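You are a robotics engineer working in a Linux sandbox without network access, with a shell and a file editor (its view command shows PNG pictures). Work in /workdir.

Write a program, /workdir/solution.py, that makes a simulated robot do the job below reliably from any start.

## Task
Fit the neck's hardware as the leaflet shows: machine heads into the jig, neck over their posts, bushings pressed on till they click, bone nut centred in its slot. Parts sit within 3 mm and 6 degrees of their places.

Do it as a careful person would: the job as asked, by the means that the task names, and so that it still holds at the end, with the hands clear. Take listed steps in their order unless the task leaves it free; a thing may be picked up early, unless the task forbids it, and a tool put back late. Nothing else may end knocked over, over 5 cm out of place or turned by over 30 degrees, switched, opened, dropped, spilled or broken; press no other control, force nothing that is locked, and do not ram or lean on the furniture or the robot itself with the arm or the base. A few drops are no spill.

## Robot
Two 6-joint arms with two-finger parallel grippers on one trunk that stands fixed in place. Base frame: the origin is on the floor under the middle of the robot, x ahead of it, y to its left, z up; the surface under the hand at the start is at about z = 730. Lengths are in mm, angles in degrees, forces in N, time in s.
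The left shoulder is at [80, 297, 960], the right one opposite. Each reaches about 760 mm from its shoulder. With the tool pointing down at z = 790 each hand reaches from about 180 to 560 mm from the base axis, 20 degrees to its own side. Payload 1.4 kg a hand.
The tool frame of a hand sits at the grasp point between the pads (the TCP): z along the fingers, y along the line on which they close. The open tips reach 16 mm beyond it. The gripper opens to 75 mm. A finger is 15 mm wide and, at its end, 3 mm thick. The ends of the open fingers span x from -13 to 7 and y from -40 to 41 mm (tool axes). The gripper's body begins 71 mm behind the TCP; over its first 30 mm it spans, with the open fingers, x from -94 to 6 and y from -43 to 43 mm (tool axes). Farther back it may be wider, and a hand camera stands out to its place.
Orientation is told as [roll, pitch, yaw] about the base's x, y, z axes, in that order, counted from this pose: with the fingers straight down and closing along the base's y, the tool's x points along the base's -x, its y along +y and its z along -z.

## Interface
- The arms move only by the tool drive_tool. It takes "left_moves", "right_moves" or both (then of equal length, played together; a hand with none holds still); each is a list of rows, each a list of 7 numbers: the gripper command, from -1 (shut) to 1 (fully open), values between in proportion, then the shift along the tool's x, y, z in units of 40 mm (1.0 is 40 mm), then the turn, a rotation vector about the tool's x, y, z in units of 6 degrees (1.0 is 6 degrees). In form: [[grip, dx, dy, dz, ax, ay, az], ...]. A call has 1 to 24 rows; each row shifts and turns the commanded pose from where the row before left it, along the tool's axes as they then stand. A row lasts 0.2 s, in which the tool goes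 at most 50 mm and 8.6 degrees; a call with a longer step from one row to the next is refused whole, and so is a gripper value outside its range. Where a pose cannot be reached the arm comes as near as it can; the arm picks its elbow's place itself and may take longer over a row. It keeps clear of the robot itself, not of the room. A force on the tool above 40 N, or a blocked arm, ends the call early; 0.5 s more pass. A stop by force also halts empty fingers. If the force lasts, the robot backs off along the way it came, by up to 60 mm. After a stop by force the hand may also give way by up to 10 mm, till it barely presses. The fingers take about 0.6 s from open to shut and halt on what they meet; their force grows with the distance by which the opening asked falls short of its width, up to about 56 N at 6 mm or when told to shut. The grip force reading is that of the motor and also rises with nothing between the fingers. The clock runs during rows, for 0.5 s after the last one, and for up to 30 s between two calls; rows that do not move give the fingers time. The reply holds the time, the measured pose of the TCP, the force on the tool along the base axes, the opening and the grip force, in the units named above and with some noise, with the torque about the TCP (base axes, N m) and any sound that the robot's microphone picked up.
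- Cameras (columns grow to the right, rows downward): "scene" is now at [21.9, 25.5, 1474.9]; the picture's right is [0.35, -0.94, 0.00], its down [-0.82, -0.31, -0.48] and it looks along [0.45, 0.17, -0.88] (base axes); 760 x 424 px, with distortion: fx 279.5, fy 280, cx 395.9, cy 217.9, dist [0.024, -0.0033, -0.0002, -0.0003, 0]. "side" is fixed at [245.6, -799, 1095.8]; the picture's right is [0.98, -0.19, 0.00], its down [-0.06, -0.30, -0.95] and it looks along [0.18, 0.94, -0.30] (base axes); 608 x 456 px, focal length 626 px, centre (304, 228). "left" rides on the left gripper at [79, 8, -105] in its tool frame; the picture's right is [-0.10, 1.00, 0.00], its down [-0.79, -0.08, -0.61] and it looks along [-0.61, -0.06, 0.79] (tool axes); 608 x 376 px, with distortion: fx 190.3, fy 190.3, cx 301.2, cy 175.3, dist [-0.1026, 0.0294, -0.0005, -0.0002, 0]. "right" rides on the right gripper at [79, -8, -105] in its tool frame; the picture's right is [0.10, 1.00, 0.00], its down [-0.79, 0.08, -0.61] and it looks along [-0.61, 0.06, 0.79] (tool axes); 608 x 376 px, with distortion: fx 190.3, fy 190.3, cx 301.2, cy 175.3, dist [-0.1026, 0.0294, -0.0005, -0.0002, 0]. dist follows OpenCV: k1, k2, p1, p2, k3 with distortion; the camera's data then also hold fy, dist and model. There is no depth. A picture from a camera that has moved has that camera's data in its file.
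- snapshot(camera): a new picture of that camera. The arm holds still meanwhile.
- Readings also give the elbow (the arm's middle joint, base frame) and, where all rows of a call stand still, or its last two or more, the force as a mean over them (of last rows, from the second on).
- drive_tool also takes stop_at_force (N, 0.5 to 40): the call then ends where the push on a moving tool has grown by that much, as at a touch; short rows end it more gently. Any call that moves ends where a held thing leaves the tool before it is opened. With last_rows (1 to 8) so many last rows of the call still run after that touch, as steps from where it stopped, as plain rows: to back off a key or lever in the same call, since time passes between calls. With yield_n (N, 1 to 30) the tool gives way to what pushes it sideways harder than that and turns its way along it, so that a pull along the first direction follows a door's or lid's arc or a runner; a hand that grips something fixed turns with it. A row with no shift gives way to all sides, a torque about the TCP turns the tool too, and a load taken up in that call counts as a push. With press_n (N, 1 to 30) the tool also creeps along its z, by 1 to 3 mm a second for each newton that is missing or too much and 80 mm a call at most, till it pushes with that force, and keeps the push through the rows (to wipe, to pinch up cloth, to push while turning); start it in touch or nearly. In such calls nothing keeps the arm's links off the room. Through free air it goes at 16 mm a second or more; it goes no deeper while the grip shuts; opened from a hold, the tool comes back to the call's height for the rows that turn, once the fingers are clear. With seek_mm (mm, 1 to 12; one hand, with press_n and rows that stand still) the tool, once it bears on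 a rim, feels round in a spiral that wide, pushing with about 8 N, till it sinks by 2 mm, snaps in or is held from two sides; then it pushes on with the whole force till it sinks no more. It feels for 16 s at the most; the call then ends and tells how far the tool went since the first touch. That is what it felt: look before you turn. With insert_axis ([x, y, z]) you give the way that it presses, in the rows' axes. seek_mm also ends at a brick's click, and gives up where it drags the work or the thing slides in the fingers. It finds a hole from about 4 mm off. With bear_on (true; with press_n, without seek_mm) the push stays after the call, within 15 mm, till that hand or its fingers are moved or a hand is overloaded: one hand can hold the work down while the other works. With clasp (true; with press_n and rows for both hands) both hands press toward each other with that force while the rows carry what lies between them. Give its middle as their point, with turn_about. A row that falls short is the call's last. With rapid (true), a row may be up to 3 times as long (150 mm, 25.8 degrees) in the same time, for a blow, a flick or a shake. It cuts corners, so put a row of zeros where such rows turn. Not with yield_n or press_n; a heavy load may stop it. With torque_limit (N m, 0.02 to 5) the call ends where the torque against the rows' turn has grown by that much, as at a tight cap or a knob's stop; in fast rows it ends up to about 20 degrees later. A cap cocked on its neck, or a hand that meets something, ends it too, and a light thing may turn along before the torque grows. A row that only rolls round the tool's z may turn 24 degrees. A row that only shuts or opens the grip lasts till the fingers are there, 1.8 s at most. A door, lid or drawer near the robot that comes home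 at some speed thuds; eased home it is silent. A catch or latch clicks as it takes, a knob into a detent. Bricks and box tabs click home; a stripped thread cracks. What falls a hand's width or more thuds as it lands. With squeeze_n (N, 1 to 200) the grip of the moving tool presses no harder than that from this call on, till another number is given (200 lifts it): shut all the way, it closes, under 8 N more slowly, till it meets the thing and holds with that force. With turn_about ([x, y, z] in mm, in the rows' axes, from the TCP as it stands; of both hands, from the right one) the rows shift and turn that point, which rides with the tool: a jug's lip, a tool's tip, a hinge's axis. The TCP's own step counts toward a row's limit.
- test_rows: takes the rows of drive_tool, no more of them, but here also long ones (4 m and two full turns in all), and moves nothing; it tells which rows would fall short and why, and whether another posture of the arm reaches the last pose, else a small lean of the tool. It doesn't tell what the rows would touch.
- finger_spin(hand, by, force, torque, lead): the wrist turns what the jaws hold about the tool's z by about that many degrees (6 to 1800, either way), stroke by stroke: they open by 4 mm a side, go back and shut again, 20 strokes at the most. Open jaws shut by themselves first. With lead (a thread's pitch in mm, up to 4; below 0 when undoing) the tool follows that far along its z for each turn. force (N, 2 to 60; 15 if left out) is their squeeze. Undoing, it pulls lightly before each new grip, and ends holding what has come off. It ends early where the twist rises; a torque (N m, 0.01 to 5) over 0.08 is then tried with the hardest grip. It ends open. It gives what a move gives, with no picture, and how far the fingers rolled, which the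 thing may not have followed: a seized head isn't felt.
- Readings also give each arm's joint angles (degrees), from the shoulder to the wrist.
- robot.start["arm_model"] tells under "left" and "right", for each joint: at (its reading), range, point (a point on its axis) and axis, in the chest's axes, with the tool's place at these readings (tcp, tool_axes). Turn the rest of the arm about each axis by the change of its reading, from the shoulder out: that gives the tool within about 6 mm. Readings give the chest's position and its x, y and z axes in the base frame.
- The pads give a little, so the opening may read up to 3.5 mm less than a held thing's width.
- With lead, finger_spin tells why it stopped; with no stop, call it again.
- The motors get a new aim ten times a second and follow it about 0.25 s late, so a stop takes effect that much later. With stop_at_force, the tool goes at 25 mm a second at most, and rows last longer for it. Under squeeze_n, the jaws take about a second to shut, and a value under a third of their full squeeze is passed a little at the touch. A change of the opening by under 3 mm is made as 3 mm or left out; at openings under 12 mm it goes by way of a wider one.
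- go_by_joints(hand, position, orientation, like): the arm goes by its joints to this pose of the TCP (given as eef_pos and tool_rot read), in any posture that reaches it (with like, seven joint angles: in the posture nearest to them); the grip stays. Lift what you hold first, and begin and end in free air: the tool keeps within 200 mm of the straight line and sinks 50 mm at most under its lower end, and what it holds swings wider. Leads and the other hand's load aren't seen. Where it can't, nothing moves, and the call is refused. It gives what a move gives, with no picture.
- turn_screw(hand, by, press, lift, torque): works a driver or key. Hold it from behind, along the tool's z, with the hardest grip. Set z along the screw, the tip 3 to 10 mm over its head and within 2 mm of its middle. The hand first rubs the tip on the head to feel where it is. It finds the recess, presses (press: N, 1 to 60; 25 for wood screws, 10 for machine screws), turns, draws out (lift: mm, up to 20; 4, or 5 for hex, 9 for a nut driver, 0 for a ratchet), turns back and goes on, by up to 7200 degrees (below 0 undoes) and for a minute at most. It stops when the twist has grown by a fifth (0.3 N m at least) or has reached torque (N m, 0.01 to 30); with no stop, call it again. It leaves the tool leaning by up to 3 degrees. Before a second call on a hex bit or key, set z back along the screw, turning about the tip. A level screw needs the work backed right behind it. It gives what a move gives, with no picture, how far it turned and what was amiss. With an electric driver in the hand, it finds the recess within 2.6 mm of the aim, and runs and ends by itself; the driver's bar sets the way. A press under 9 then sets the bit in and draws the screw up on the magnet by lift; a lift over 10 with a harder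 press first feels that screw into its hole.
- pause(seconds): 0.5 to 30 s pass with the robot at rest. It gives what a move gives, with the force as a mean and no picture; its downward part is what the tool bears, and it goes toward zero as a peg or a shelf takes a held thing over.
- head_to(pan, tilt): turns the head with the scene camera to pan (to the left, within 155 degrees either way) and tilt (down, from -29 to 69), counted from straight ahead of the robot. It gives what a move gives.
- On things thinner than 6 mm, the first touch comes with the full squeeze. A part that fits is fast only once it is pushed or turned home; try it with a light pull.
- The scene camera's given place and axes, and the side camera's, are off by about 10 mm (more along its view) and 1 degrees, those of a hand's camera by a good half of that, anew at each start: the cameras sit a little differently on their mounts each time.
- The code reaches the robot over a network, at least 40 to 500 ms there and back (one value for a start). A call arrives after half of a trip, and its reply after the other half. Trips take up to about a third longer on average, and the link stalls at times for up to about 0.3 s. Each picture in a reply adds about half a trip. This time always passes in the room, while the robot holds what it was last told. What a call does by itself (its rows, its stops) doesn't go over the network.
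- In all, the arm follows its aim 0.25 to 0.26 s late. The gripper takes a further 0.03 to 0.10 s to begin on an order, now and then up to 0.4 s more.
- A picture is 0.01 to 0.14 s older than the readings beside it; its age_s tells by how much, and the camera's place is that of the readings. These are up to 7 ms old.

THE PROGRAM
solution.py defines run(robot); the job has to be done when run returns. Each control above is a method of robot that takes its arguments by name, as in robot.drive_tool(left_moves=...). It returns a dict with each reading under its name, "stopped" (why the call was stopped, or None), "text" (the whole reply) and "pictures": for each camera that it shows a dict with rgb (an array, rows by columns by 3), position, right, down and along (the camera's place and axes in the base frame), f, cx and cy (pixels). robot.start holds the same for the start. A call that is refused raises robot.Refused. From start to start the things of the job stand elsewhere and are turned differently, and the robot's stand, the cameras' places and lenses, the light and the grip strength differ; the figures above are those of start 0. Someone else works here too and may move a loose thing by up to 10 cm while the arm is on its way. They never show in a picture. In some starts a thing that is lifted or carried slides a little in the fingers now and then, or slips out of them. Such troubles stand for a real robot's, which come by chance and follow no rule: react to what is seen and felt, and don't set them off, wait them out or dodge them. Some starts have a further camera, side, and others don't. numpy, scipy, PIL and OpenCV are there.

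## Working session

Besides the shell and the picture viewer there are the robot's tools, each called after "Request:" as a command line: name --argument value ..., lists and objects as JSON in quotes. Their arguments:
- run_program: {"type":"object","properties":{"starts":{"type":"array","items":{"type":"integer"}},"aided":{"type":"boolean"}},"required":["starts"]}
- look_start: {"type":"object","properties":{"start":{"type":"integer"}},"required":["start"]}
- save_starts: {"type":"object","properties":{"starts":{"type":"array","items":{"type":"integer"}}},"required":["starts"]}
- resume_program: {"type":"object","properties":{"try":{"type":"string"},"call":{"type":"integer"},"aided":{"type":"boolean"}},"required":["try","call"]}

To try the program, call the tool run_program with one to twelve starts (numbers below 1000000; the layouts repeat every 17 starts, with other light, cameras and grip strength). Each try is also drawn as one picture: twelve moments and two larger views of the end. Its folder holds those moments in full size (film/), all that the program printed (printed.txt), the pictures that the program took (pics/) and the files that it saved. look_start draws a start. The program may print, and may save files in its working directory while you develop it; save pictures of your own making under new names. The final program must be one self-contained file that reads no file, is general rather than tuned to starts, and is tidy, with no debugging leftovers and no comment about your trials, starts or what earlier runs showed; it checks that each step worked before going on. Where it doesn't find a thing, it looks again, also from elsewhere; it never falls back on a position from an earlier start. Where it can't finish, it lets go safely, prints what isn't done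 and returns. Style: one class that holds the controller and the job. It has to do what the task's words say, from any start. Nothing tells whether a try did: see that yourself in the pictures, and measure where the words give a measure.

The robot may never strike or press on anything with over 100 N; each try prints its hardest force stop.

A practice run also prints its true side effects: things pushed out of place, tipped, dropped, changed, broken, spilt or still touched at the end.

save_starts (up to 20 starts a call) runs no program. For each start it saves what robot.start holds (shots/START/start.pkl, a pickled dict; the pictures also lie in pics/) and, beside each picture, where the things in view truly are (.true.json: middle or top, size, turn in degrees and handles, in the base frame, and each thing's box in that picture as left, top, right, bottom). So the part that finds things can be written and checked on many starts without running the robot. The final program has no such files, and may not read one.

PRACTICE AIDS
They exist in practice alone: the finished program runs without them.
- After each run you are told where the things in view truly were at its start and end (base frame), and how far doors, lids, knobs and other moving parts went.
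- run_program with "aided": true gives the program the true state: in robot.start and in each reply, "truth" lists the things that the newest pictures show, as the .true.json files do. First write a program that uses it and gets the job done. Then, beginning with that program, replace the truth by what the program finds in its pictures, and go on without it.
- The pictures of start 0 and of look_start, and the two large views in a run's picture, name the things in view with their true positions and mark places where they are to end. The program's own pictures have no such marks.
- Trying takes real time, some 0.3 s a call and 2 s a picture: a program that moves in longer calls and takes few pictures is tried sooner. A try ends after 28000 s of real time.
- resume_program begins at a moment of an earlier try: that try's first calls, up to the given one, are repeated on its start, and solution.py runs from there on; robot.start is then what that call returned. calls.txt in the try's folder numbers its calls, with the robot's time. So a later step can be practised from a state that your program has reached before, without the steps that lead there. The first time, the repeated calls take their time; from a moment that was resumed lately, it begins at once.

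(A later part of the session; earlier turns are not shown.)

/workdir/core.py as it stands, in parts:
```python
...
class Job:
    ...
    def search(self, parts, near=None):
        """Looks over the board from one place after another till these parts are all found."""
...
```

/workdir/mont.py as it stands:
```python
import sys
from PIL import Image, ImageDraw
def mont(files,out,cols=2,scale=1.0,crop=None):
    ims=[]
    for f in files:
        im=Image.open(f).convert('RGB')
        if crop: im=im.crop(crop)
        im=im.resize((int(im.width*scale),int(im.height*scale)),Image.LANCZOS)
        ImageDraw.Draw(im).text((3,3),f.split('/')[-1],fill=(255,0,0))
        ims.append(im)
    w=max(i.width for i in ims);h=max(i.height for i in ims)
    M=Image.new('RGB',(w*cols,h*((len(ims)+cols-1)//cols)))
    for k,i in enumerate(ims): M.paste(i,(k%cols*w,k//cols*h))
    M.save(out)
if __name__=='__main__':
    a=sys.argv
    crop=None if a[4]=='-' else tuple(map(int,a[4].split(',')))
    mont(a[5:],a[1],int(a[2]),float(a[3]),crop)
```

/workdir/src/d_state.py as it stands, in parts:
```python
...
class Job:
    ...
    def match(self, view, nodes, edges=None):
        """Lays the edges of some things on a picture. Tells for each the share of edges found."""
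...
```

View /workdir/v/b.png

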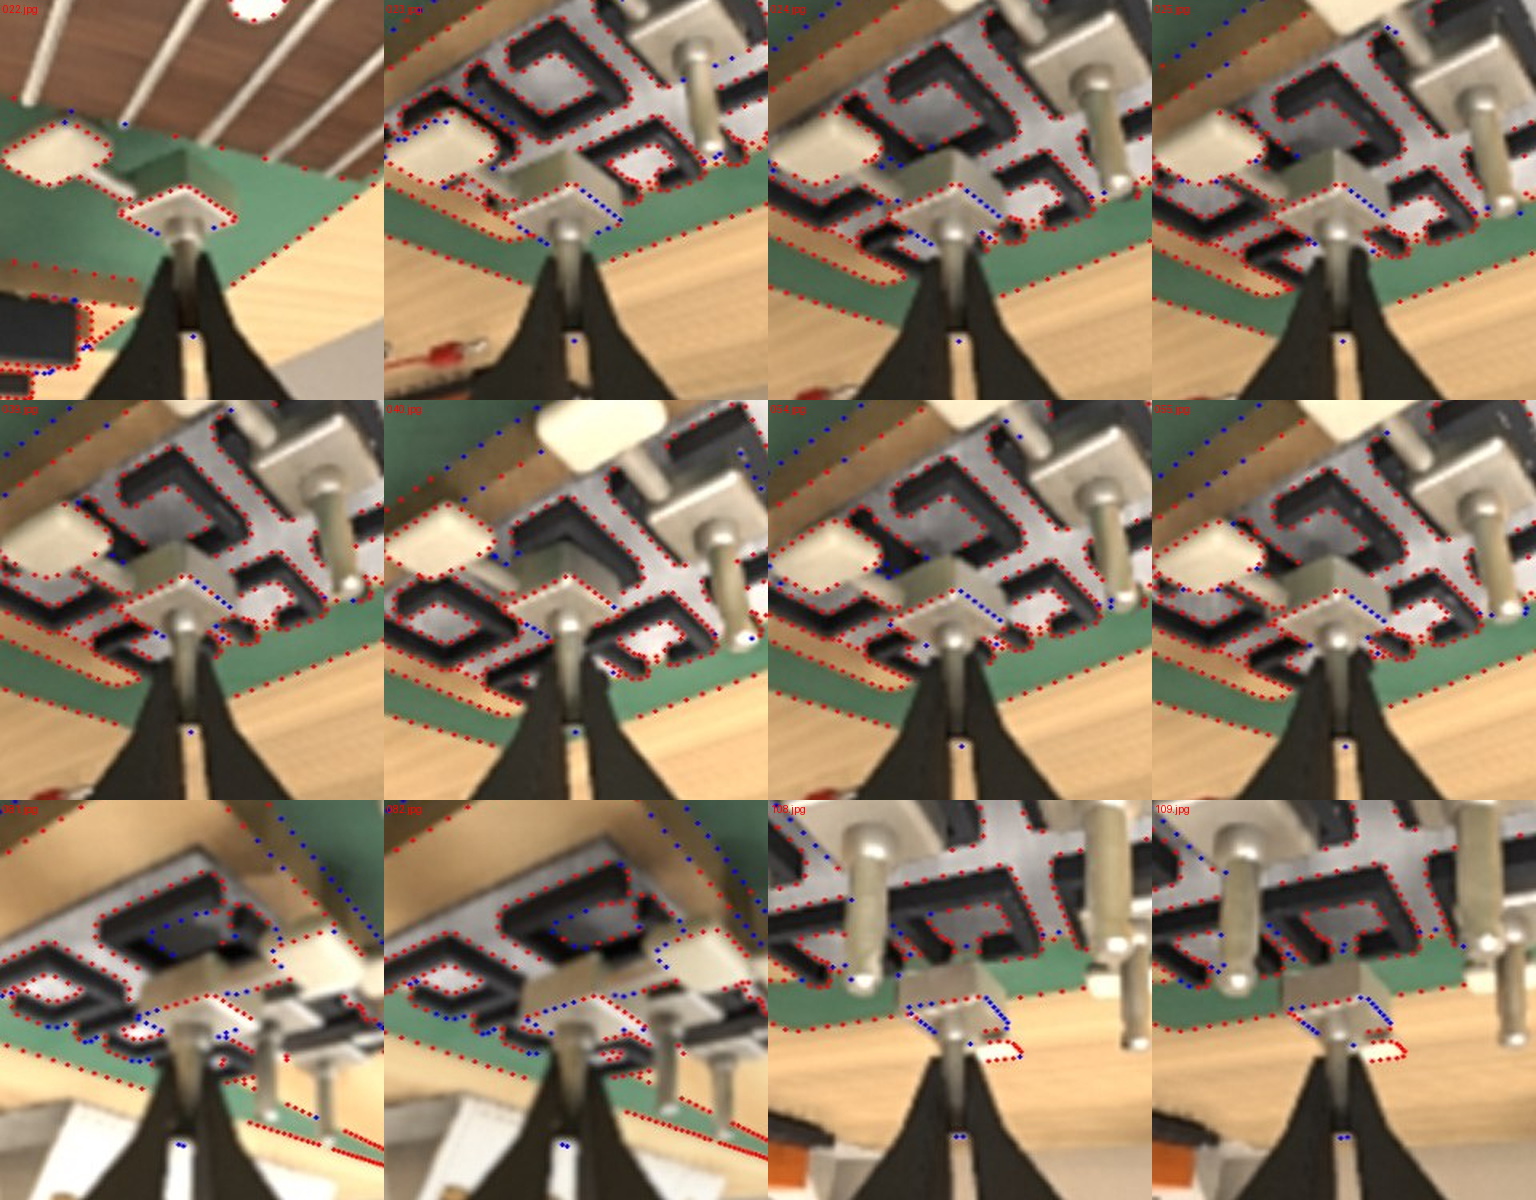

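```bash
cd /workdir && cat > dev/second.py <<'E'
import re,sys
for f in sys.argv[1:]:
    L=open(f).read().split('\n');held=None;view=None
    for i,l in enumerate(L):
        if l.startswith('VIEW'): view=l.split()[1]
        if l.startswith('   in hand'): held=l.split()[2]
        if l.startswith('   release'): held=None
        m=re.match(r'    match (\w+) \[([\d. ]+)\] \[(.*?)\]',l);m2=re.match(r'    match (\w+) \[([\d. ]+)\] \[(.*?)\] surp (\S+) (.*)',L[i+1]) if i+2<len(L) else None
        if m and m2 and m[1]==m2[1] and L[i+2].startswith('      '+m[1]):
            a,b,la,lb=float(m[2]),float(m2[2]),float(m[3]),float(m2[3]);g=b*lb/max(la,lb)-a
            e=re.search(r'err (\[.*?\])',L[i+2])
            print(f[5:16],view,m[1],'HELD' if held==m[1] else '    ',a,b,la,lb,'TAKEN '+m2[5] if g>.12 else '',e[1] if e else '')
E
python dev/second.py runs/025_*/log.txt | cut -c1-140 | grep TAKEN; python dev/second.py runs/025_*/log.txt | wc -l
cat > dev/errs.py <<'E'
import re,sys,numpy as np,collections
E=collections.defaultdict(list)
for f in sys.argv[1:]:
    held=None
    for l in open(f):
        if l.startswith('VIEW'): view=l.split()[1]
        if l.startswith('   in hand'): held=l.split()[2];prev=None
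        if l.startswith('   release'): held=None
        m=re.match(r'      (\w+) (True|False|\[).*err \[(.*?)\]',l)
        if m and held and held.startswith(m[1]):
            e=np.array(m[3].split(),float);E[m[1][:3]].append(e)
            if prev is not None and np.abs(e-prev).max()>1.8: print(f[5:16],view,m[1],prev,e)
            prev=e
for k,v in E.items(): print(k,len(v),np.mean(v,0).round(2),np.std(v,0).round(2))
E
python dev/errs.py runs/025_*/log.txt
```

```text
025_start1/ 158 nut8 HELD 0.16 0.8 24.0 35.0 TAKEN [-2.47 -0.18 -2.88 -0.03 -8.67  0.44] [-3.3 -0.4 -2.9]
025_start7/ 12 treb14      0.14 0.4 155.0 159.0 TAKEN [ 3.48  1.77 -0.    0.    0.   -6.52] [0.4 0.2 0.5]
025_start7/ 94 bush15      0.49 0.69 45.0 44.0 TAKEN [ 1.5   1.64  0.   -0.11  0.05  0.28] [1.4 1.3 0. ]
025_start7/ 152 nut8 HELD 0.53 0.9 22.0 50.0 TAKEN [ -2.18  -0.49  -2.71   1.11 -10.86  -1.49] [-1.9  0.7 -2.7]
025_start8/ 23 treb13 HELD 0.56 0.75 131.0 158.0 TAKEN [ 1.75 -0.88  2.34  4.14  2.77 -1.89] [-2.9  3.3  1. ]
025_start8/ 38 treb13 HELD 0.59 0.73 129.0 154.0 TAKEN [ 1.46 -0.4   1.38  3.99  1.95 -0.95] [-2.3  3.1  1.2]
025_start8/ 53 treb13 HELD 0.57 0.73 138.0 156.0 TAKEN [ 2.25 -1.21  1.88  3.09  1.82 -0.9 ] [-3.8  4.3  2.3]
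025_start8/ 79 treb14 HELD 0.54 0.7 120.0 128.0 TAKEN [ 1.23  3.76  1.3   5.07  1.12 -3.86] [-1.7 -0.8  1.5]
025_start8/ 82 treb14 HELD 0.53 0.66 114.0 125.0 TAKEN [ 0.11 -2.24  0.12 -3.58 -0.2   1.77] [-2.  -0.7  1.1]
025_start8/ 105 bass11      0.48 0.61 82.0 83.0 TAKEN [ 0.29 -1.46 -0.44  4.02 -1.37  0.59] [-1.3  1.2  0.6]
36
025_start1/ 72 bass14 [0.2 0.3 0.9] [-1.8  0.1  0.6]
025_start1/ 83 neck [-0.4  0.  -0.3] [-0.4  2.1  0.5]
025_start1/ 158 nut8 [-0.1  0.1  0.6] [-3.3 -0.4 -2.9]
025_start1/ 159 nut8 [-3.3 -0.4 -2.9] [-3.7  2.2 -1.2]
025_start1/ 163 nut8 [-0.7  1.5  0. ] [-0.9 -0.4 -1.1]
025_start3/ 49 bass11 [-0.8  0.7  0.8] [-1.6 -0.5 -1.1]
025_start7/ 74 neck [0.4 0.2 0.2] [0.3 2.3 0.2]
025_start7/ 154 nut8 [-3.4 -1.  -2.3] [-3.5  2.2 -1.9]
025_start8/ 23 treb13 [-0.4  0.2  0.2] [-2.9  3.3  1. ]
025_start8/ 38 treb13 [-0.1  1.3  0.5] [-2.3  3.1  1.2]
025_start8/ 53 treb13 [-1.2  1.1  0.3] [-3.8  4.3  2.3]
025_start8/ 107 bass11 [-0.2  1.7  0.3] [-2.1  1.2  0.8]
tre 131 [-1.13  1.04  0.66] [1.09 1.4  0.89]
bas 70 [-0.51  0.33  0.39] [0.74 0.57 0.41]
nec 38 [0.18 0.18 0.33] [0.3  0.72 0.36]
bus 128 [ 0.31 -0.09 -0.06] [0.58 0.59 0.42]
nut 45 [-0.7   0.1  -0.53] [1.03 0.68 0.76]
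```

```bash
cd /workdir && for s in 0 1 3 7 13; do echo == $s; awk '/in hand/{h=$3; printf "\n%s ", h} /release/{h=""} h!="" && $1=="match" && $2==h && $0~/surp/{for(i=1;i<=NF;i++) if($i=="surp") printf "%s ", $(i+1)} /release/{printf " w %s z %s", $NF, $(NF-4)}' runs/025_start$s/log.txt; echo; done | cut -c1-100 | paste - - - | column -t -s $'\t' | cut -c1-220
```

```text
bash: column: command not found
```

```bash
cd /workdir && for s in 0 1 3 7 8 13; do echo == $s; grep -E "push|fingers 0" runs/025_start$s/log.txt | cut -c1-150 | grep push; done; ls runs/025_start0; cat runs/025_start0/printed.txt | head
```

```text
== 0
   push 25 [29. 58. 58. 47. 89. -1.] [511.1 -46.8 801.9 y30 t15] moved [-0.04 -0.16 -0.72 -0.06 -0.07 -0.  ] clicks 1
   push 25 [21. 50. 73. 40. 91.  5.] [511.8 -121.1 802.4 y15 t15] moved [-0.1   0.12 -0.9   0.    0.01  0.02] clicks 2
   push 25 [25. 53. 67. 42. 88. -5.] [511.8 -83.6 802.0 y30 t15] moved [-0.47  0.19 -0.82 -0.1  -0.03  0.05] clicks 3
   push 25 [27. 45. 83. 35. 89. -3.] [468.7 -84.3 802.0 y30 t15] moved [-0.18  0.19 -0.78  0.02 -0.02  0.04] clicks 4
   push 25 [31. 48. 76. 38. 89.  1.] [468.2 -47.1 802.1 y30 t15] moved [-0.12 -0.01 -0.82 -0.14  0.06  0.1 ] clicks 5
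   push 25 [23. 41. 89. 32. 88. -7.] [469.3 -121.2 802.0 y30 t15] moved [-0.11 -0.48 -0.91  0.01 -0.06 -0.04] clicks 6
== 1
   push 25 [23. 59. 62. 29. 85. -4.] [591.2 -57.2 800.8 y30 t36] moved [-0.06 -0.24 -1.18  0.03  0.17  0.  ] clicks 1
   push 25 [21. 60. 58. 37. 92.  7.] [587.6 -93.1 800.8 y15 t30] moved [ 0.72 -0.85 -1.2  -0.    0.19 -0.08] clicks 2
   push 25 [17. 63. 51. 47. 90.  3.] [586.9 -129.1 800.9 y15 t25] moved [ 0.64 -1.1  -0.91 -0.13  0.67 -0.11] clicks 3
   push 25 [19. 56. 64. 45. 91.  5.] [544.6 -127.5 801.2 y15 t20] moved [ 0.4  -1.02 -1.18 -0.02  0.05 -0.11] clicks 4
   push 25 [22. 61. 54. 51. 87. -6.] [545.8 -90.8 801.0 y30 t20] moved [-0.09 -1.02 -1.09 -0.21  0.44 -0.  ] clicks 5
   push 25 [26. 59. 58. 43. 88. -2.] [547.6 -54.6 801.1 y30 t25] moved [ 0.26 -0.19 -0.98 -0.2   0.23 -0.05] clicks 6
== 3
   push 25 [30. 59. 59. 27. 89. -1.] [569.7 -28.2 802.7 y30 t31] moved [-0.63  1.11 -0.79 -0.03 -0.13  0.1 ] clicks 1
   push 25 [27. 60. 56. 35. 88. -4.] [566.9 -62.1 802.8 y30 t25] moved [-0.17  0.34 -0.85 -0.03 -0.09  0.03] clicks 2
   push 25 [24. 55. 66. 30. 93.  7.] [564.5 -99.6 803.0 y15 t25] moved [-0.48  0.29 -1.15 -0.07 -0.09  0.05] clicks 3
   push 25 [32. 55. 65. 30. 90.  1.] [527.0 -23.6 802.7 y30 t25] moved [-0.06  0.64 -0.68  0.18 -0.32  0.07] clicks 4
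   push 25 [29. 55. 64. 36. 88. -2.] [525.5 -58.7 802.9 y30 t20] moved [-0.13  0.04 -0.27  0.18 -0.33  0.01] clicks 5
   push 25 [25. 56. 61. 43. 88. -6.] [523.9 -94.6 803.0 y30 t15] moved [ 3.19  0.24  1.78  0.28 -0.63 -0.13] clicks 6
== 7
   push 25 [25. 60. 59. 20. 87. -1.] [614.3 -40.2 802.4 y30 t36] moved [-0.67 -0.05 -0.62  0.21 -0.47  0.02] clicks 1
   push 25 [28. 60. 62. 13. 88.  2.] [614.2 -5.6 802.4 y30 t41] moved [-1.95 -1.31  0.73 -0.14 -0.03  0.01] clicks 2
   push 25 [22. 61. 54. 29. 94. 10.] [610.2 -77.5 802.7 y15 t30] moved [ 0.2   0.63  0.87  0.06 -0.18  0.05] clicks 3
   push 25 [30. 60. 56. 29. 90.  4.] [572.0 -1.5 803.3 y30 t31] moved [ 1.83  0.4   4.95  0.18 -0.28 -0.07] clicks 4
   push 25 [27. 61. 53. 36. 88.  1.] [570.9 -38.5 802.5 y30 t25] moved [ 2.74  0.81  3.88  0.27 -0.56 -0.05] clicks 5
   push 25 [23. 55. 64. 30. 87. -3.] [568.6 -75.3 803.3 y30 t26] moved [-0.19 -0.38 -0.83  0.05 -0.07 -0.03] clicks 6
== 8
== 13
   push 25 [21. 58. 61. 27. 93. -0.] [602.4 -99.5 801.9 y15 t31] moved [-0.05 -0.56 -0.85  0.    0.03 -0.05] clicks 1
   push 25 [17. 61. 54. 36. 91. -4.] [602.5 -137.3 801.7 y15 t25] moved [ 0.43 -0.46 -0.89  0.01 -0.09 -0.05] clicks 2
   push 25 [13. 59. 57. 35. 89. -7.] [602.6 -174.5 801.6 y15 t25] moved [ 0.09  0.18 -0.74 -0.17  0.26  0.01] clicks 3
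   push 25 [18. 55. 63. 37. 91. -2.] [561.5 -137.8 801.6 y15 t20] moved [ 0.09 -0.07 -0.56 -0.05 -0.01 -0.02] clicks 4
   push 25 [14. 53. 68. 35. 90. -6.] [561.7 -173.9 801.8 y15 t20] moved [ 0.12  0.09 -0.62 -0.09  0.07  0.  ] clicks 5
   push 25 [22. 59. 56. 41. 93.  1.] [560.7 -101.0 802.0 y15 t20] moved [-0.25 -0.16 -0.94 -0.04 -0.09 -0.01] clicks 6
calls.txt
film
film.png
im
kicks.txt
log.txt
pics
printed.txt
solution.py
gave up 'too much trouble: the fingers do not get round a nut'
```

```bash
cd /workdir && for s in 0 1 3 7 13; do echo == $s; awk '/in hand/{h=$3; printf " | %s ", h} /release/{h=""} h!="" && $1=="match" && $2==h && $0~/surp/{for(i=1;i<=NF;i++) if($i=="surp") printf "%s ", $(i+1)} /release/{printf "w%s z%s", $NF, $(NF-4)}' runs/025_start$s/log.txt; echo; done; awk '/PLAN bush18/{c++} c==1' runs/025_start13/log.txt | grep -v "match boar"| cut -c1-150 | head -40
```

```text
== 0
 | treb14 0.7 0.8 0.5 w4.5 z14.8 | treb13 1.7 0.7 0.7 w4.5 z15.0 | treb10 0.7 0.7 0.7 w4.5 z14.3 | bass9 0.9 0.7 0.7 w4.5 z15.0 | bass12 1.7 1.1 0.6 w4.5 z15.1 | bass11 0.6 0.9 0.4 w4.5 z14.6 | neck7 w46.8 z27.5 | bush18 0.6 0.3 0.2 0.2 0.2 w12.6 z20.8 | bush19 1.1 0.2 0.2 w12.7 z21.7 | bush15 0.4 0.2 0.2 w12.7 z21.8 | bush20 0.4 0.3 0.2 w12.6 z21.9 | bush17 0.7 0.2 0.2 w12.7 z21.9 | bush16 1.0 0.4 0.3 w13.5 z24.3 | nut8 w0.0 z29.4 | nut8 w0.0 z79.5 | nut8 w0.0 z50.5
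== 1
 | bass9 0.5 0.6 w4.5 z0.0 | bass10 0.8 0.5 w4.3 z0.3 | treb11 0.7 0.3 w4.5 z-0.4 | treb13 1.2 0.7 w4.5 z0.4 | treb12 0.7 0.4 0.9 0.6 0.4 0.3 0.5 0.4 w4.5 z14.5 | treb11 0.7 0.5 0.7 0.6 0.6 1.1 w4.3 z15.7 | treb13 0.6 0.7 0.7 w4.5 z15.1 | bass9 1.0 0.5 0.5 w4.3 z15.8 | bass10 1.4 1.0 0.4 w4.5 z15.2 | bass14 0.8 0.3 0.6 0.5 0.4 w4.5 z15.3 | neck7 w46.4 z28.4 | bush20 0.5 0.2 w12.8 z-0.1 | bush19 0.6 0.3 0.3 0.3 w13.5 z23.0 | bush20 1.1 0.4 0.2 0.2 w12.8 z22.3 | bush18 0.4 0.3 w12.8 z0.2 | bush18 0.4 0.3 0.3 0.3 w12.6 z21.2 | bush15 0.8 0.3 w12.6 z-0.4 | bush15 1.1 0.5 0.5 0.3 w12.6 z21.6 | bush17 0.7 0.3 w12.6 z-0.7 | bush17 0.6 0.3 0.2 w12.6 z22.4 | bush16 0.9 0.5 0.2 0.1 w12.4 z20.6 | nut8 0.2 0.2 1.4 0.6 w3.6 z1.2 | nut8 0.1 0.2 0.2 0.3 w3.6 z-1.2 | nut8 0.2 0.2 0.2 0.1 w3.6 z-0.5 | nut8 0.6 0.3 0.3 0.3 w3.6 z-0.9 | nut8 0.5 0.1 0.1 
== 3
 | treb10 1.5 0.9 w4.6 z0.2 | bass11 1.2 0.6 w4.7 z0.0 | treb14 1.3 0.5 0.6 w4.6 z15.5 | treb13 1.0 0.7 0.5 w4.7 z14.9 | treb10 2.1 0.4 0.4 w4.4 z16.0 | bass12 1.0 1.0 0.4 w4.6 z14.4 | bass11 1.0 0.8 0.4 w4.4 z14.6 | bass9 0.5 1.4 0.7 w4.6 z14.8 | neck7 w46.6 z28.6 | bush19 0.6 0.3 0.3 w12.7 z24.1 | bush16 0.4 0.3 w12.8 z-0.9 | bush16 0.7 0.4 0.3 w12.7 z24.2 | bush18 0.5 0.2 w12.7 z-0.0 | bush18 1.0 0.4 0.3 w12.7 z22.8 | bush20 0.3 0.2 0.2 w12.8 z21.4 | bush17 0.2 0.3 0.3 0.2 w13.5 z22.7 | bush15 0.8 0.3 w13.5 z-0.8 | bush15 0.3 0.2 0.2 w13.5 z21.2 | nut8 0.9 0.3 0.1 0.2 w3.7 z19.1
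== 7
 | treb10 2.0 0.8 w4.7 z0.6 | bass14 1.5 0.5 w4.7 z-0.8 | treb12 1.4 0.3 0.5 w4.7 z14.3 | treb10 0.6 0.5 w4.7 z0.2 | treb10 1.0 1.0 0.3 w4.4 z14.3 | treb13 1.4 0.7 w4.7 z-0.7 | treb13 0.5 0.9 0.4 w4.7 z14.8 | bass9 1.0 0.7 0.7 0.5 w4.4 z14.5 | bass11 1.3 0.6 0.6 w4.4 z15.0 | bass14 1.0 1.2 0.5 w4.4 z15.8 | neck7 w46.0 z26.0 | bush19 0.9 0.4 w12.7 z-0.2 | bush19 0.8 0.4 0.3 w13.3 z22.7 | bush15 0.8 0.6 0.2 w13.5 z21.9 | bush20 0.5 0.1 w13.5 z-0.3 | bush20 1.1 0.7 0.2 w13.5 z23.4 | bush16 0.1 0.3 0.2 w12.7 z21.9 | bush18 1.2 0.3 w13.5 z-0.2 | bush18 0.6 0.3 0.2 0.1 0.1 w12.7 z21.4 | bush17 0.7 0.2 w13.5 z-0.1 | bush17 0.7 0.5 0.3 0.1 w12.7 z21.2 | nut8 0.6 0.2 0.2 0.2 w3.6 z-0.9 | nut8 0.7 1.6 0.3 0.2 w3.6 z1.6 | nut8 0.1 0.1 
== 13
 | treb11 1.0 0.6 0.4 w4.4 z14.1 | treb14 1.2 0.6 0.4 w4.4 z15.0 | treb13 1.0 0.6 0.8 w4.4 z14.7 | bass12 1.0 0.8 0.4 0.4 w4.8 z14.7 | bass9 1.3 0.3 0.5 0.5 w4.8 z14.4 | bass10 0.8 0.7 0.5 0.7 w4.4 z14.7 | neck7 w46.2 z26.1 | bush20 0.5 0.2 0.2 w13.3 z22.5 | bush17 1.2 0.6 0.3 w13.3 z21.7 | bush18 0.5 0.3 0.3 0.2 w13.3 z23.9 | bush15 0.3 0.2 0.2 w13.7 z24.7 | bush19 0.6 0.2 w12.9 z-0.0 | bush19 0.2 0.2 0.2 w12.6 z20.6 | bush16 0.4 0.2 w12.9 z-0.2 | bush16 0.6 0.3 0.2 w12.9 z23.4 | nut8 0.6 0.3 w3.7 z-0.1 | nut8 0.4 0.1 0.1 0.5 w3.7 z-0.5 | nut8 0.4 0.3 0.3 0.2 0.2 w3.7 z-0.8 | nut8 0.3 0.5 0.5 
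PLAN bush18 [485.4 128.0 747.5 y0.1 l0.0] right from [482.3 124.8 766.5 y45 t30] to bass10 [598.8 -175.4 792.5 y15 t30] cpu 2.2
    moved 17 short [-0.02  0.42 -1.22  0.86 -0.01  0.17] [0.6 0.5 1.6] F [-0.5, -0.7, -0.9]
VIEW 74 right t=488.8 call=269 cpu=59 [481.8 124.0 820.1 y45 t30]
    match bush18 [0.86] [43.] surp 0.7 [ 0.32 -0.21  0.06 -0.03  0.07  0.01]
      bush18 True [-0.1 22.1 8.0 y-0.0 l0.0] err [-0.1  0.1  0. ] true bras [494.0, 122.0, 752.0] y90.0 l0
    moved 5 short [-0.08 -0.06  0.48 -0.36 -0.19 -0.21] [-0.1 -0.9 -1.6] F [-0.8, -0.9, 0.0]
VIEW 75 right t=491.8 call=271 cpu=59 [486.5 129.6 786.1 y45 t32]
    match bush18 [0.79] [47.] surp 0.3 [ 0.13 -0.04  0.01 -0.06  0.1   0.01]
      bush18 True [-0.1 22.1 8.0 y-0.0 l0.1] err [-0.1  0.1  0. ] true bras [494.0, 122.0, 752.0] y90.0 l0
    trim 0.4 -> [ 0.08 -0.45] yaw -0.22 0 kicks [1.1 1.3 1.2 1.7 1.4 1.1]
    moved 6 short [ 0.   -0.34 -0.08  0.09  0.    0.01] [0.8 0.9 3.7] F [0.4, 0.9, 0.1]
    moved 3 short [-0.01  0.4   0.2  -0.06 -0.05 -0.09] [-1.3 -1.4 -5.1] F [0.9, 0.9, 0.1]
VIEW 76 right t=498.4 call=275 cpu=60 [487.6 130.2 789.5 y45 t32]
    match bush18 [0.82] [48.] surp 0.5 [ 0.07 -0.32 -0.03 -0.03  0.08  0.01]
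      bush18 True [-0.1 22.1 8.0 y-0.0 l0.1] err [-0.1  0.1 -0. ] true bras [494.0, 122.0, 752.0] y90.0 l0
    trim 0.6 -> [ 0.11 -0.72] yaw -0.21 0 kicks [1.1 1.3 1.2 1.7 1.4 1.1]
    moved 7 short [-0.01 -0.2  -0.1   0.09 -0.02 -0.09] [0.6 0.5 2.4] F [2.4, 3.3, -0.9]
    moved 3 short [-0.02  0.42 -0.05  0.05 -0.08 -0.17] [-0.7 -1.  -4. ] F [-1.8, -1.6, -0.2]
VIEW 77 right t=503.7 call=278 cpu=60 [487.1 129.7 788.5 y45 t32]
    match bush18 [0.8] [47.] surp 0.3 [ 0.07 -0.11 -0.02 -0.07  0.1   0.01]
      bush18 True [-0.0 22.1 8.0 y-0.0 l0.1] err [-0.   0.1 -0. ] true bras [494.0, 122.0, 752.0] y90.0 l0
    trim 0.3 -> [ 0.28 -0.37] yaw -0.21 0 kicks [1.1 1.3 1.2 1.7 1.4 1.1]
    moved 7 short [ 0.  -0.4  0.   0.  -0.  -0. ] [0.9 1.  4. ] F [0.5, 0.4, -0.8]
    moved 3 short [ 0.02  0.14  0.9  -0.16 -0.09 -0.16] [-3.  -2.7 -6.4] F [1.7, 2.0, -0.2]
VIEW 78 right t=510.8 call=282 cpu=61 [488.4 130.4 789.4 y45 t32]
    match bush18 [0.79] [50.] surp 0.4 [ 0.11 -0.15 -0.01  0.01  0.08  0.01]
      bush18 True [-0.0 22.1 8.0 y-0.0 l0.1] err [-0.   0.1 -0. ] true bras [494.0, 122.0, 752.0] y90.0 l0
    trim 1.6 -> [0.15 0.69] yaw -0.13 2 kicks [1.4 1.3 1.2 1.  1.4 1.1]
    moved 9 short [ 0.02 -0.2  -0.18  0.14  0.09  0.  ] [0.7 0.7 2.8] F [-1.3, -1.7, -0.8]
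TROUBLE the fingers do not get round a bushing call 285 view 78
MARK trouble call=285 t=516.9
MARK carry call=285 t=516.9
```

```bash
cd /workdir && sed -n '/SEARCH None/,/^MARK draw/p' runs/025_start7/log.txt | grep -E "VIEW|choose|match (treb|bass)" | cut -c1-150 | head -70; grep -h FOUND runs/025_*/log.txt | grep -E "treb|bass" | awk '{print $2,$7,$9,$10,$11,$12,$13,$14}' | paste - - - | cut -c1-200
```

```text
VIEW 3 right t=20.5 call=8 cpu=4 [490.2 -119.6 857.2 y15 t15]
    match treb9 [0.58] [117.] surp 2.9 [  0.15  -0.95  -0.01  -0.03  -0.02 -12.39]
    match bass9 [0.92] [143.] surp 0.4 [-0.02 -0.17  0.02 -0.01 -0.04  2.02]
    match bass9 [0.92] [143.] surp 0.4 [-0.02 -0.17  0.02 -0.01 -0.04  2.02]
   choose bass9 True [-39.8 -334.3 0.0 y2.0 l0.0] err [1.4 8.2 1. ] true bass [520.0, -137.0, 757.0] y-88.0 l0
    match treb10 [0.99] [80.] surp 1.0 [-0.95  0.28  0.02  0.   -0.02 -4.46]
    match bass10 [0.78] [80.] surp 2.2 [-0.96  0.84 -0.04  0.02  0.02  9.44]
    match treb10 [0.99] [80.] surp 1.0 [-0.95  0.28  0.02  0.   -0.02 -4.46]
   choose treb10 True [8.0 -176.8 0.0 y-169.5 l0.0] err [2.2 8.2 1. ] true treb [537.0, 17.0, 757.0] y-80.0 l0
    match treb11 [0.59] [124.] surp 0.6 [-0.43 -0.05 -0.07  0.   -0.01 -2.72]
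    match bass11 [0.98] [123.] surp 0.8 [-0.48 -0.22 -0.15  0.01  0.02 -3.09]
    match bass11 [0.98] [123.] surp 0.8 [-0.48 -0.22 -0.15  0.01  0.02 -3.09]
   choose bass11 True [-110.7 -383.1 -9.0 y-25.6 l0.0] err [0.2 8.9 0.9] true bass [447.0, -193.0, 748.0] y-116.0 l0
    match treb12 [0.35] [101.] surp 0.6 [-0.16 -0.88 -0.01  0.   -0.01  3.12]
    match bass12 [0.34] [103.] surp 0.6 [-0.18 -0.88 -0.02  0.   -0.01  3.18]
   choose bass12 False [-38.8 -226.2 0.0 y-90.0 l0.0] 
    match treb12 [0.35] [101.] surp 0.8 [-0.18 -1.51 -0.02  0.   -0.01  3.35]
    match bass12 [0.34] [103.] surp 0.7 [-0.19 -1.51 -0.02  0.   -0.01  3.33]
   choose bass12 False [-38.2 -226.2 0.0 y-90.0 l0.0] 
    match treb12 [0.4] [97.] surp 1.0 [ 0.35  0.32  0.02  0.    0.01 -4.74]
    match bass12 [0.45] [88.] surp 0.9 [ 0.36  0.34  0.02  0.    0.01 -4.22]
   choose bass12 False [-38.8 -230.0 0.0 y105.0 l0.0] 
    match treb12 [0.34] [101.] surp 1.1 [-0.92  0.35  0.01 -0.    0.01 -4.85]
    match bass12 [0.33] [101.] surp 0.9 [-0.6   0.34  0.01 -0.    0.01 -4.27]
   choose bass12 False [-38.8 -228.7 0.0 y112.5 l0.0] 
    match treb12 [0.48] [90.] surp 0.5 [-0.36 -0.6   0.02 -0.01  0.01  2.57]
    match bass12 [0.49] [88.] surp 0.5 [-0.37 -0.59  0.01 -0.01  0.01  2.56]
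   choose bass12 False [-36.7 -228.7 0.0 y-180.0 l0.0] 
VIEW 4 left t=37.1 call=13 cpu=8 [480.7 38.4 854.0 y-30 t20]
    match treb12 [1.] [150.] surp 0.5 [ 0.01 -0.14 -0.02  0.01  0.    2.23]
    match bass12 [0.58] [134.] surp 3.7 [-0.04  0.78  0.    0.   -0.01 16.41]
    match treb12 [1.] [150.] surp 0.5 [ 0.01 -0.14 -0.02  0.01  0.    2.23]
   choose treb12 True [-8.3 -123.3 -0.0 y174.7 l0.0] err [-0.4  0.2  0.5] true treb [520.0, 76.0, 757.0] y-95.0 l0
    match treb13 [1.] [168.] surp 0.5 [ 0.13 -1.43 -0.   -0.01  0.01  1.15]
    match bass13 [0.45] [163.] surp 3.3 [-0.02 -0.45 -0.01  0.04  0.04 15.47]
    match treb13 [1.] [168.] surp 0.5 [ 0.13 -1.43 -0.   -0.01  0.01  1.15]
   choose treb13 True [-48.3 -83.3 0.0 y76.2 l0.0] err [-0.4 -0.3  0.5] true treb [498.0, 133.0, 757.0] y166.0 l0
    match treb14 [0.58] [98.] surp 1.2 [-0.09 -0.13  0.02  0.   -0.    5.45]
    match bass14 [0.31] [99.] surp 1.0 [ 2.1   0.01 -0.02 -0.   -0.    1.94]
   choose bass14 False [-4.5 -231.2 0.0 y165.0 l0.0] 
    match treb14 [0.6] [98.] surp 0.9 [-1.06  2.23  0.04  0.    0.01 -0.9 ]
    match bass14 [0.5] [96.] surp 3.6 [-0.09  2.22  0.05  0.   -0.05 14.46]
    match treb14 [0.6] [98.] surp 0.9 [-1.06  2.23  0.04  0.    0.01 -0.9 ]
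   choose treb14 True [-4.7 -230.6 0.0 y171.6 l0.0] err [ 3.2 -0.2  0.5] true bass [520.0, -30.0, 757.0] y-86.0 l0
VIEW 5 left t=46.4 call=17 cpu=12 [497.6 152.5 858.0 y-15 t10]
   choose bush15 True [-42.7 -18.3 8.0 y-0.0 l0.0] err [-0.7 -0.3  0. ] true bras [502.0, 182.0, 752.0] y90.0 l0
   choose bush16 True [-42.5 21.9 8.0 y-0.0 l0.0] err [-0.5 -0.1  0. ] true bras [502.0, 222.0, 752.0] y90.0 l0
   choose bush17 True [-42.5 61.8 8.0 y0.0 l0.0] err [-0.5 -0.2  0. ] true bras [502.0, 262.0, 752.0] y90.0 l0
   choose bush18 True [-1.0 61.6 8.0 y-0.0 l0.0] err [-1.  -0.4  0. ] true bras [544.0, 262.0, 752.0] y90.0 l0
   choose bush19 True [-0.5 -18.6 8.0 y0.0 l0.0] err [-0.5 -0.6  0. ] true bras [544.0, 182.0, 752.0] y90.0 l0
   choose bush20 True [-0.7 21.6 8.0 y-0.0 l0.0] err [-0.7 -0.4  0. ] true bras [544.0, 222.0, 752.0] y90.0 l0
VIEW 6 left t=51.5 call=20 cpu=13 [505.1 276.6 859.0 y-0 t5]
   choose nut8 True [-21.8 120.2 8.0 y0.0 l0.0] err [-0.8  0.2  0. ] true bone [523.0, 320.0, 752.0] y-90.0 l0
bass9 l0.0] [-0.1 0.8 0.5] true bass [370.0,	treb10 l4.1] [-0.5 -0.2 0.9] true treb [302.0,	bass11 l17.1] [-0.6 0.7 -0.2] true bass [363.0,
bass12 l0.0] [ 0.1 -0.2 0.5] true bass	treb13 l0.0] [-0.1 0.1 0.5] true treb [370.0,	treb14 l0.0] [-0.3 -0.2 0.5] true treb [370.0,
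bass9 l0.0] [-1.1 -1.2 0.5] true bass [470.0,	bass10 l0.0] [-0.7 -1.3 0.5] true bass [470.0,	treb11 l0.0] [-1.1 -2.2 0.5] true treb [470.0,
treb12 l0.0] [-0.4 0.2 0.5] true treb [470.0,	treb13 l0.0] [-0. -0.3 0.5] true treb [487.0,	bass14 l20.2] [ 0.8 1.5 -3.1] true bass
bass9 l0.0] [-0.4 0.6 0.5] true bass [473.0,	bass10 l1.7] [-1.1 0. -0.3] true bass [394.0,	treb11 l0.0] [-0.8 0.6 0.5] true treb [470.0,
bass12 l0.0] [0.1 0.3 0.5] true bass [470.0,	treb13 l0.0] [-0.5 0.5 0.5] true treb [470.0,	treb14 l0.0] [-0.6 0.1 0.5] true treb [470.0,
bass9 l5.7] [ 0.4 0.4 -0.9] true bass	treb10 l0.0] [ 1.1 -0.2 0.5] true treb	bass11 l0.0] [0.5 1. 0.5] true bass [482.0,
bass12 l1.6] [1.2 0.7 0.3] true bass [458.0,	treb13 l0.0] [-0.4 0.1 0.5] true treb [470.0,	treb14 l0.0] [-0.2 0. 0.5] true treb [470.0,
bass9 l0.0] [0.2 1.2 0.5] true bass [520.0,	treb10 l0.0] [-0.4 1.4 0.5] true treb [537.0,	bass11 l0.0] [-0.3 1.2 0.5] true bass [447.0,
treb12 l0.0] [0.2 0.2 0.5] true treb [520.0,	treb13 l0.0] [ 0.3 -0.2 0.5] true treb	treb14 l0.0] [ 3.8 -0.3 0.5] true bass
bass9 l0.3] [ 0.3 0.8 -0. ] true	bass10 l0.0] [-0.3 0. 0.5] true bass [505.0,	bass11 l13.3] [ 1.4 1.6 -1.3] true bass
treb12 l0.0] [-0.4 0.5 0.5] true treb [520.0,	treb13 l0.0] [-0.1 0.8 0.5] true treb [547.0,	treb14 l0.0] [-0.2 0.4 0.5] true treb [507.0,
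```

```bash
cd /workdir && python - <<'E'
import re,glob
for f in sorted(glob.glob('runs/025_*/log.txt')):
    L=open(f).read().split('\n')
    for i,l in enumerate(L[:-1]):
        if l.startswith('VIEW'): v=l.split()[1]
        if l.startswith('    match boar5 jig6') and L[i+1].startswith('    match boar5 jig6'): print(f[5:16],v,l[26:70],'->',L[i+1][26:70])
E
```

```text
025_start0/ 119  [0.13 0.13 0.3 ] [233. 738. 789.] surp 5.9  ->  [0.08 0.89 0.88] [435. 774. 762.] surp 5.8 
025_start1/ 30  [1.   0.97 0.56] [ 491. 2361.  307.] surp 1 ->  [1.   0.97 0.52] [ 488. 2416.  333.] surp 0
025_start1/ 49  [1.   0.96 0.5 ] [ 568. 1079.  320.] surp 1 ->  [1.   0.96 0.5 ] [ 568. 1080.  320.] surp 1
025_start1/ 50  [1.   0.98 0.54] [553. 945. 311.] surp 0.8  ->  [1.   0.98 0.54] [557. 945. 310.] surp 0.8 
025_start1/ 51  [1.   0.96 0.53] [547. 920. 318.] surp 1.2  ->  [1.   0.96 0.52] [547. 950. 318.] surp 1.1 
025_start1/ 52  [1.   0.98 0.53] [554. 948. 316.] surp 0.7  ->  [1.   0.98 0.53] [554. 948. 316.] surp 0.7 
025_start1/ 53  [1.   0.96 0.5 ] [ 543. 1041.  324.] surp 1 ->  [1.   0.95 0.5 ] [ 543. 1041.  325.] surp 1
025_start13 13  [1.   0.99 0.54] [ 410. 1928.  392.] surp 2 ->  [1.   0.99 0.54] [ 410. 1925.  392.] surp 2
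025_start13 15  [1.   0.99 0.54] [ 335. 1665.  401.] surp 1 ->  [1.   0.99 0.53] [ 335. 1665.  401.] surp 1
025_start13 20  [1.   0.98 0.33] [ 355. 1614.  119.] surp 1 ->  [1.   0.98 0.33] [ 354. 1614.  119.] surp 1
025_start13 46  [0.99 0.97 0.48] [ 419. 1189.   36.] surp 0 ->  [0.99 0.97 0.54] [ 419. 1189.   36.] surp 0
025_start13 48  [1.   0.97 0.12] [ 419. 1193.   36.] surp 0 ->  [1.   0.97 0.18] [ 419. 1193.   36.] surp 0
025_start3/ 6  [0.95 0.97 0.59] [ 532. 1305.  889.] surp 1 ->  [0.97 0.97 0.59] [ 530. 1305.  889.] surp 1
025_start3/ 28  [1.   0.91 0.35] [ 575. 2012.  289.] surp 1 ->  [1.   0.92 0.36] [ 575. 2034.  289.] surp 1
025_start3/ 30  [1.   0.93 0.54] [ 553. 1971.  417.] surp 1 ->  [1.   0.93 0.55] [ 547. 1971.  415.] surp 1
025_start7/ 6  [1.   0.99 0.55] [ 503. 1290.  731.] surp 2 ->  [1.   0.99 0.53] [ 513. 1290.  744.] surp 2
025_start7/ 23  [1.   0.97 0.58] [ 576. 2094.  281.] surp 1 ->  [1.   0.97 0.58] [ 576. 2093.  281.] surp 1
```

```bash
cd /workdir && python mont.py v/b.png 2 0.65 - runs/025_start7/im/{003,004}.jpg runs/025_start0/im/{119,120}.jpg; grep -h -B1 "choose.*True" runs/02[0-5]_*/log.txt | grep match | awk '{print substr($2,1,4), $3}' | tr -d '[]' | sort | awk '{a[$1]=a[$1]" "$2} END{for(k in a) print k,a[k]}'
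```

```text
nut8  0.8 0.86 0.93 0.93 0.95 0.98 1. 1. 1. 1. 1.
bass  0.87 0.92 0.94 0.95 0.95 0.96 0.97 0.97 0.97 0.98 0.98 0.99 0.99 1. 1. 1. 1. 1. 1. 1. 1. 1. 1. 1. 1.
treb  0.6 0.88 0.91 0.93 0.95 0.97 0.98 0.99 0.99 0.99 0.99 0.99 0.99 0.99 1. 1. 1. 1. 1. 1. 1. 1. 1. 1. 1.
bush  0.61 0.65 0.68 0.73 0.85 0.86 0.87 0.89 0.89 0.9 0.9 0.9 0.9 0.91 0.91 0.91 0.91 0.91 0.92 0.93 0.93 0.93 0.93 0.94 0.94 0.94 0.94 0.95 0.95 0.96 0.96 0.96 0.97 0.98 0.98 0.98 0.99 0.99 0.99 1. 1. 1. 1. 1. 1. 1. 1. 1. 1. 1.
```

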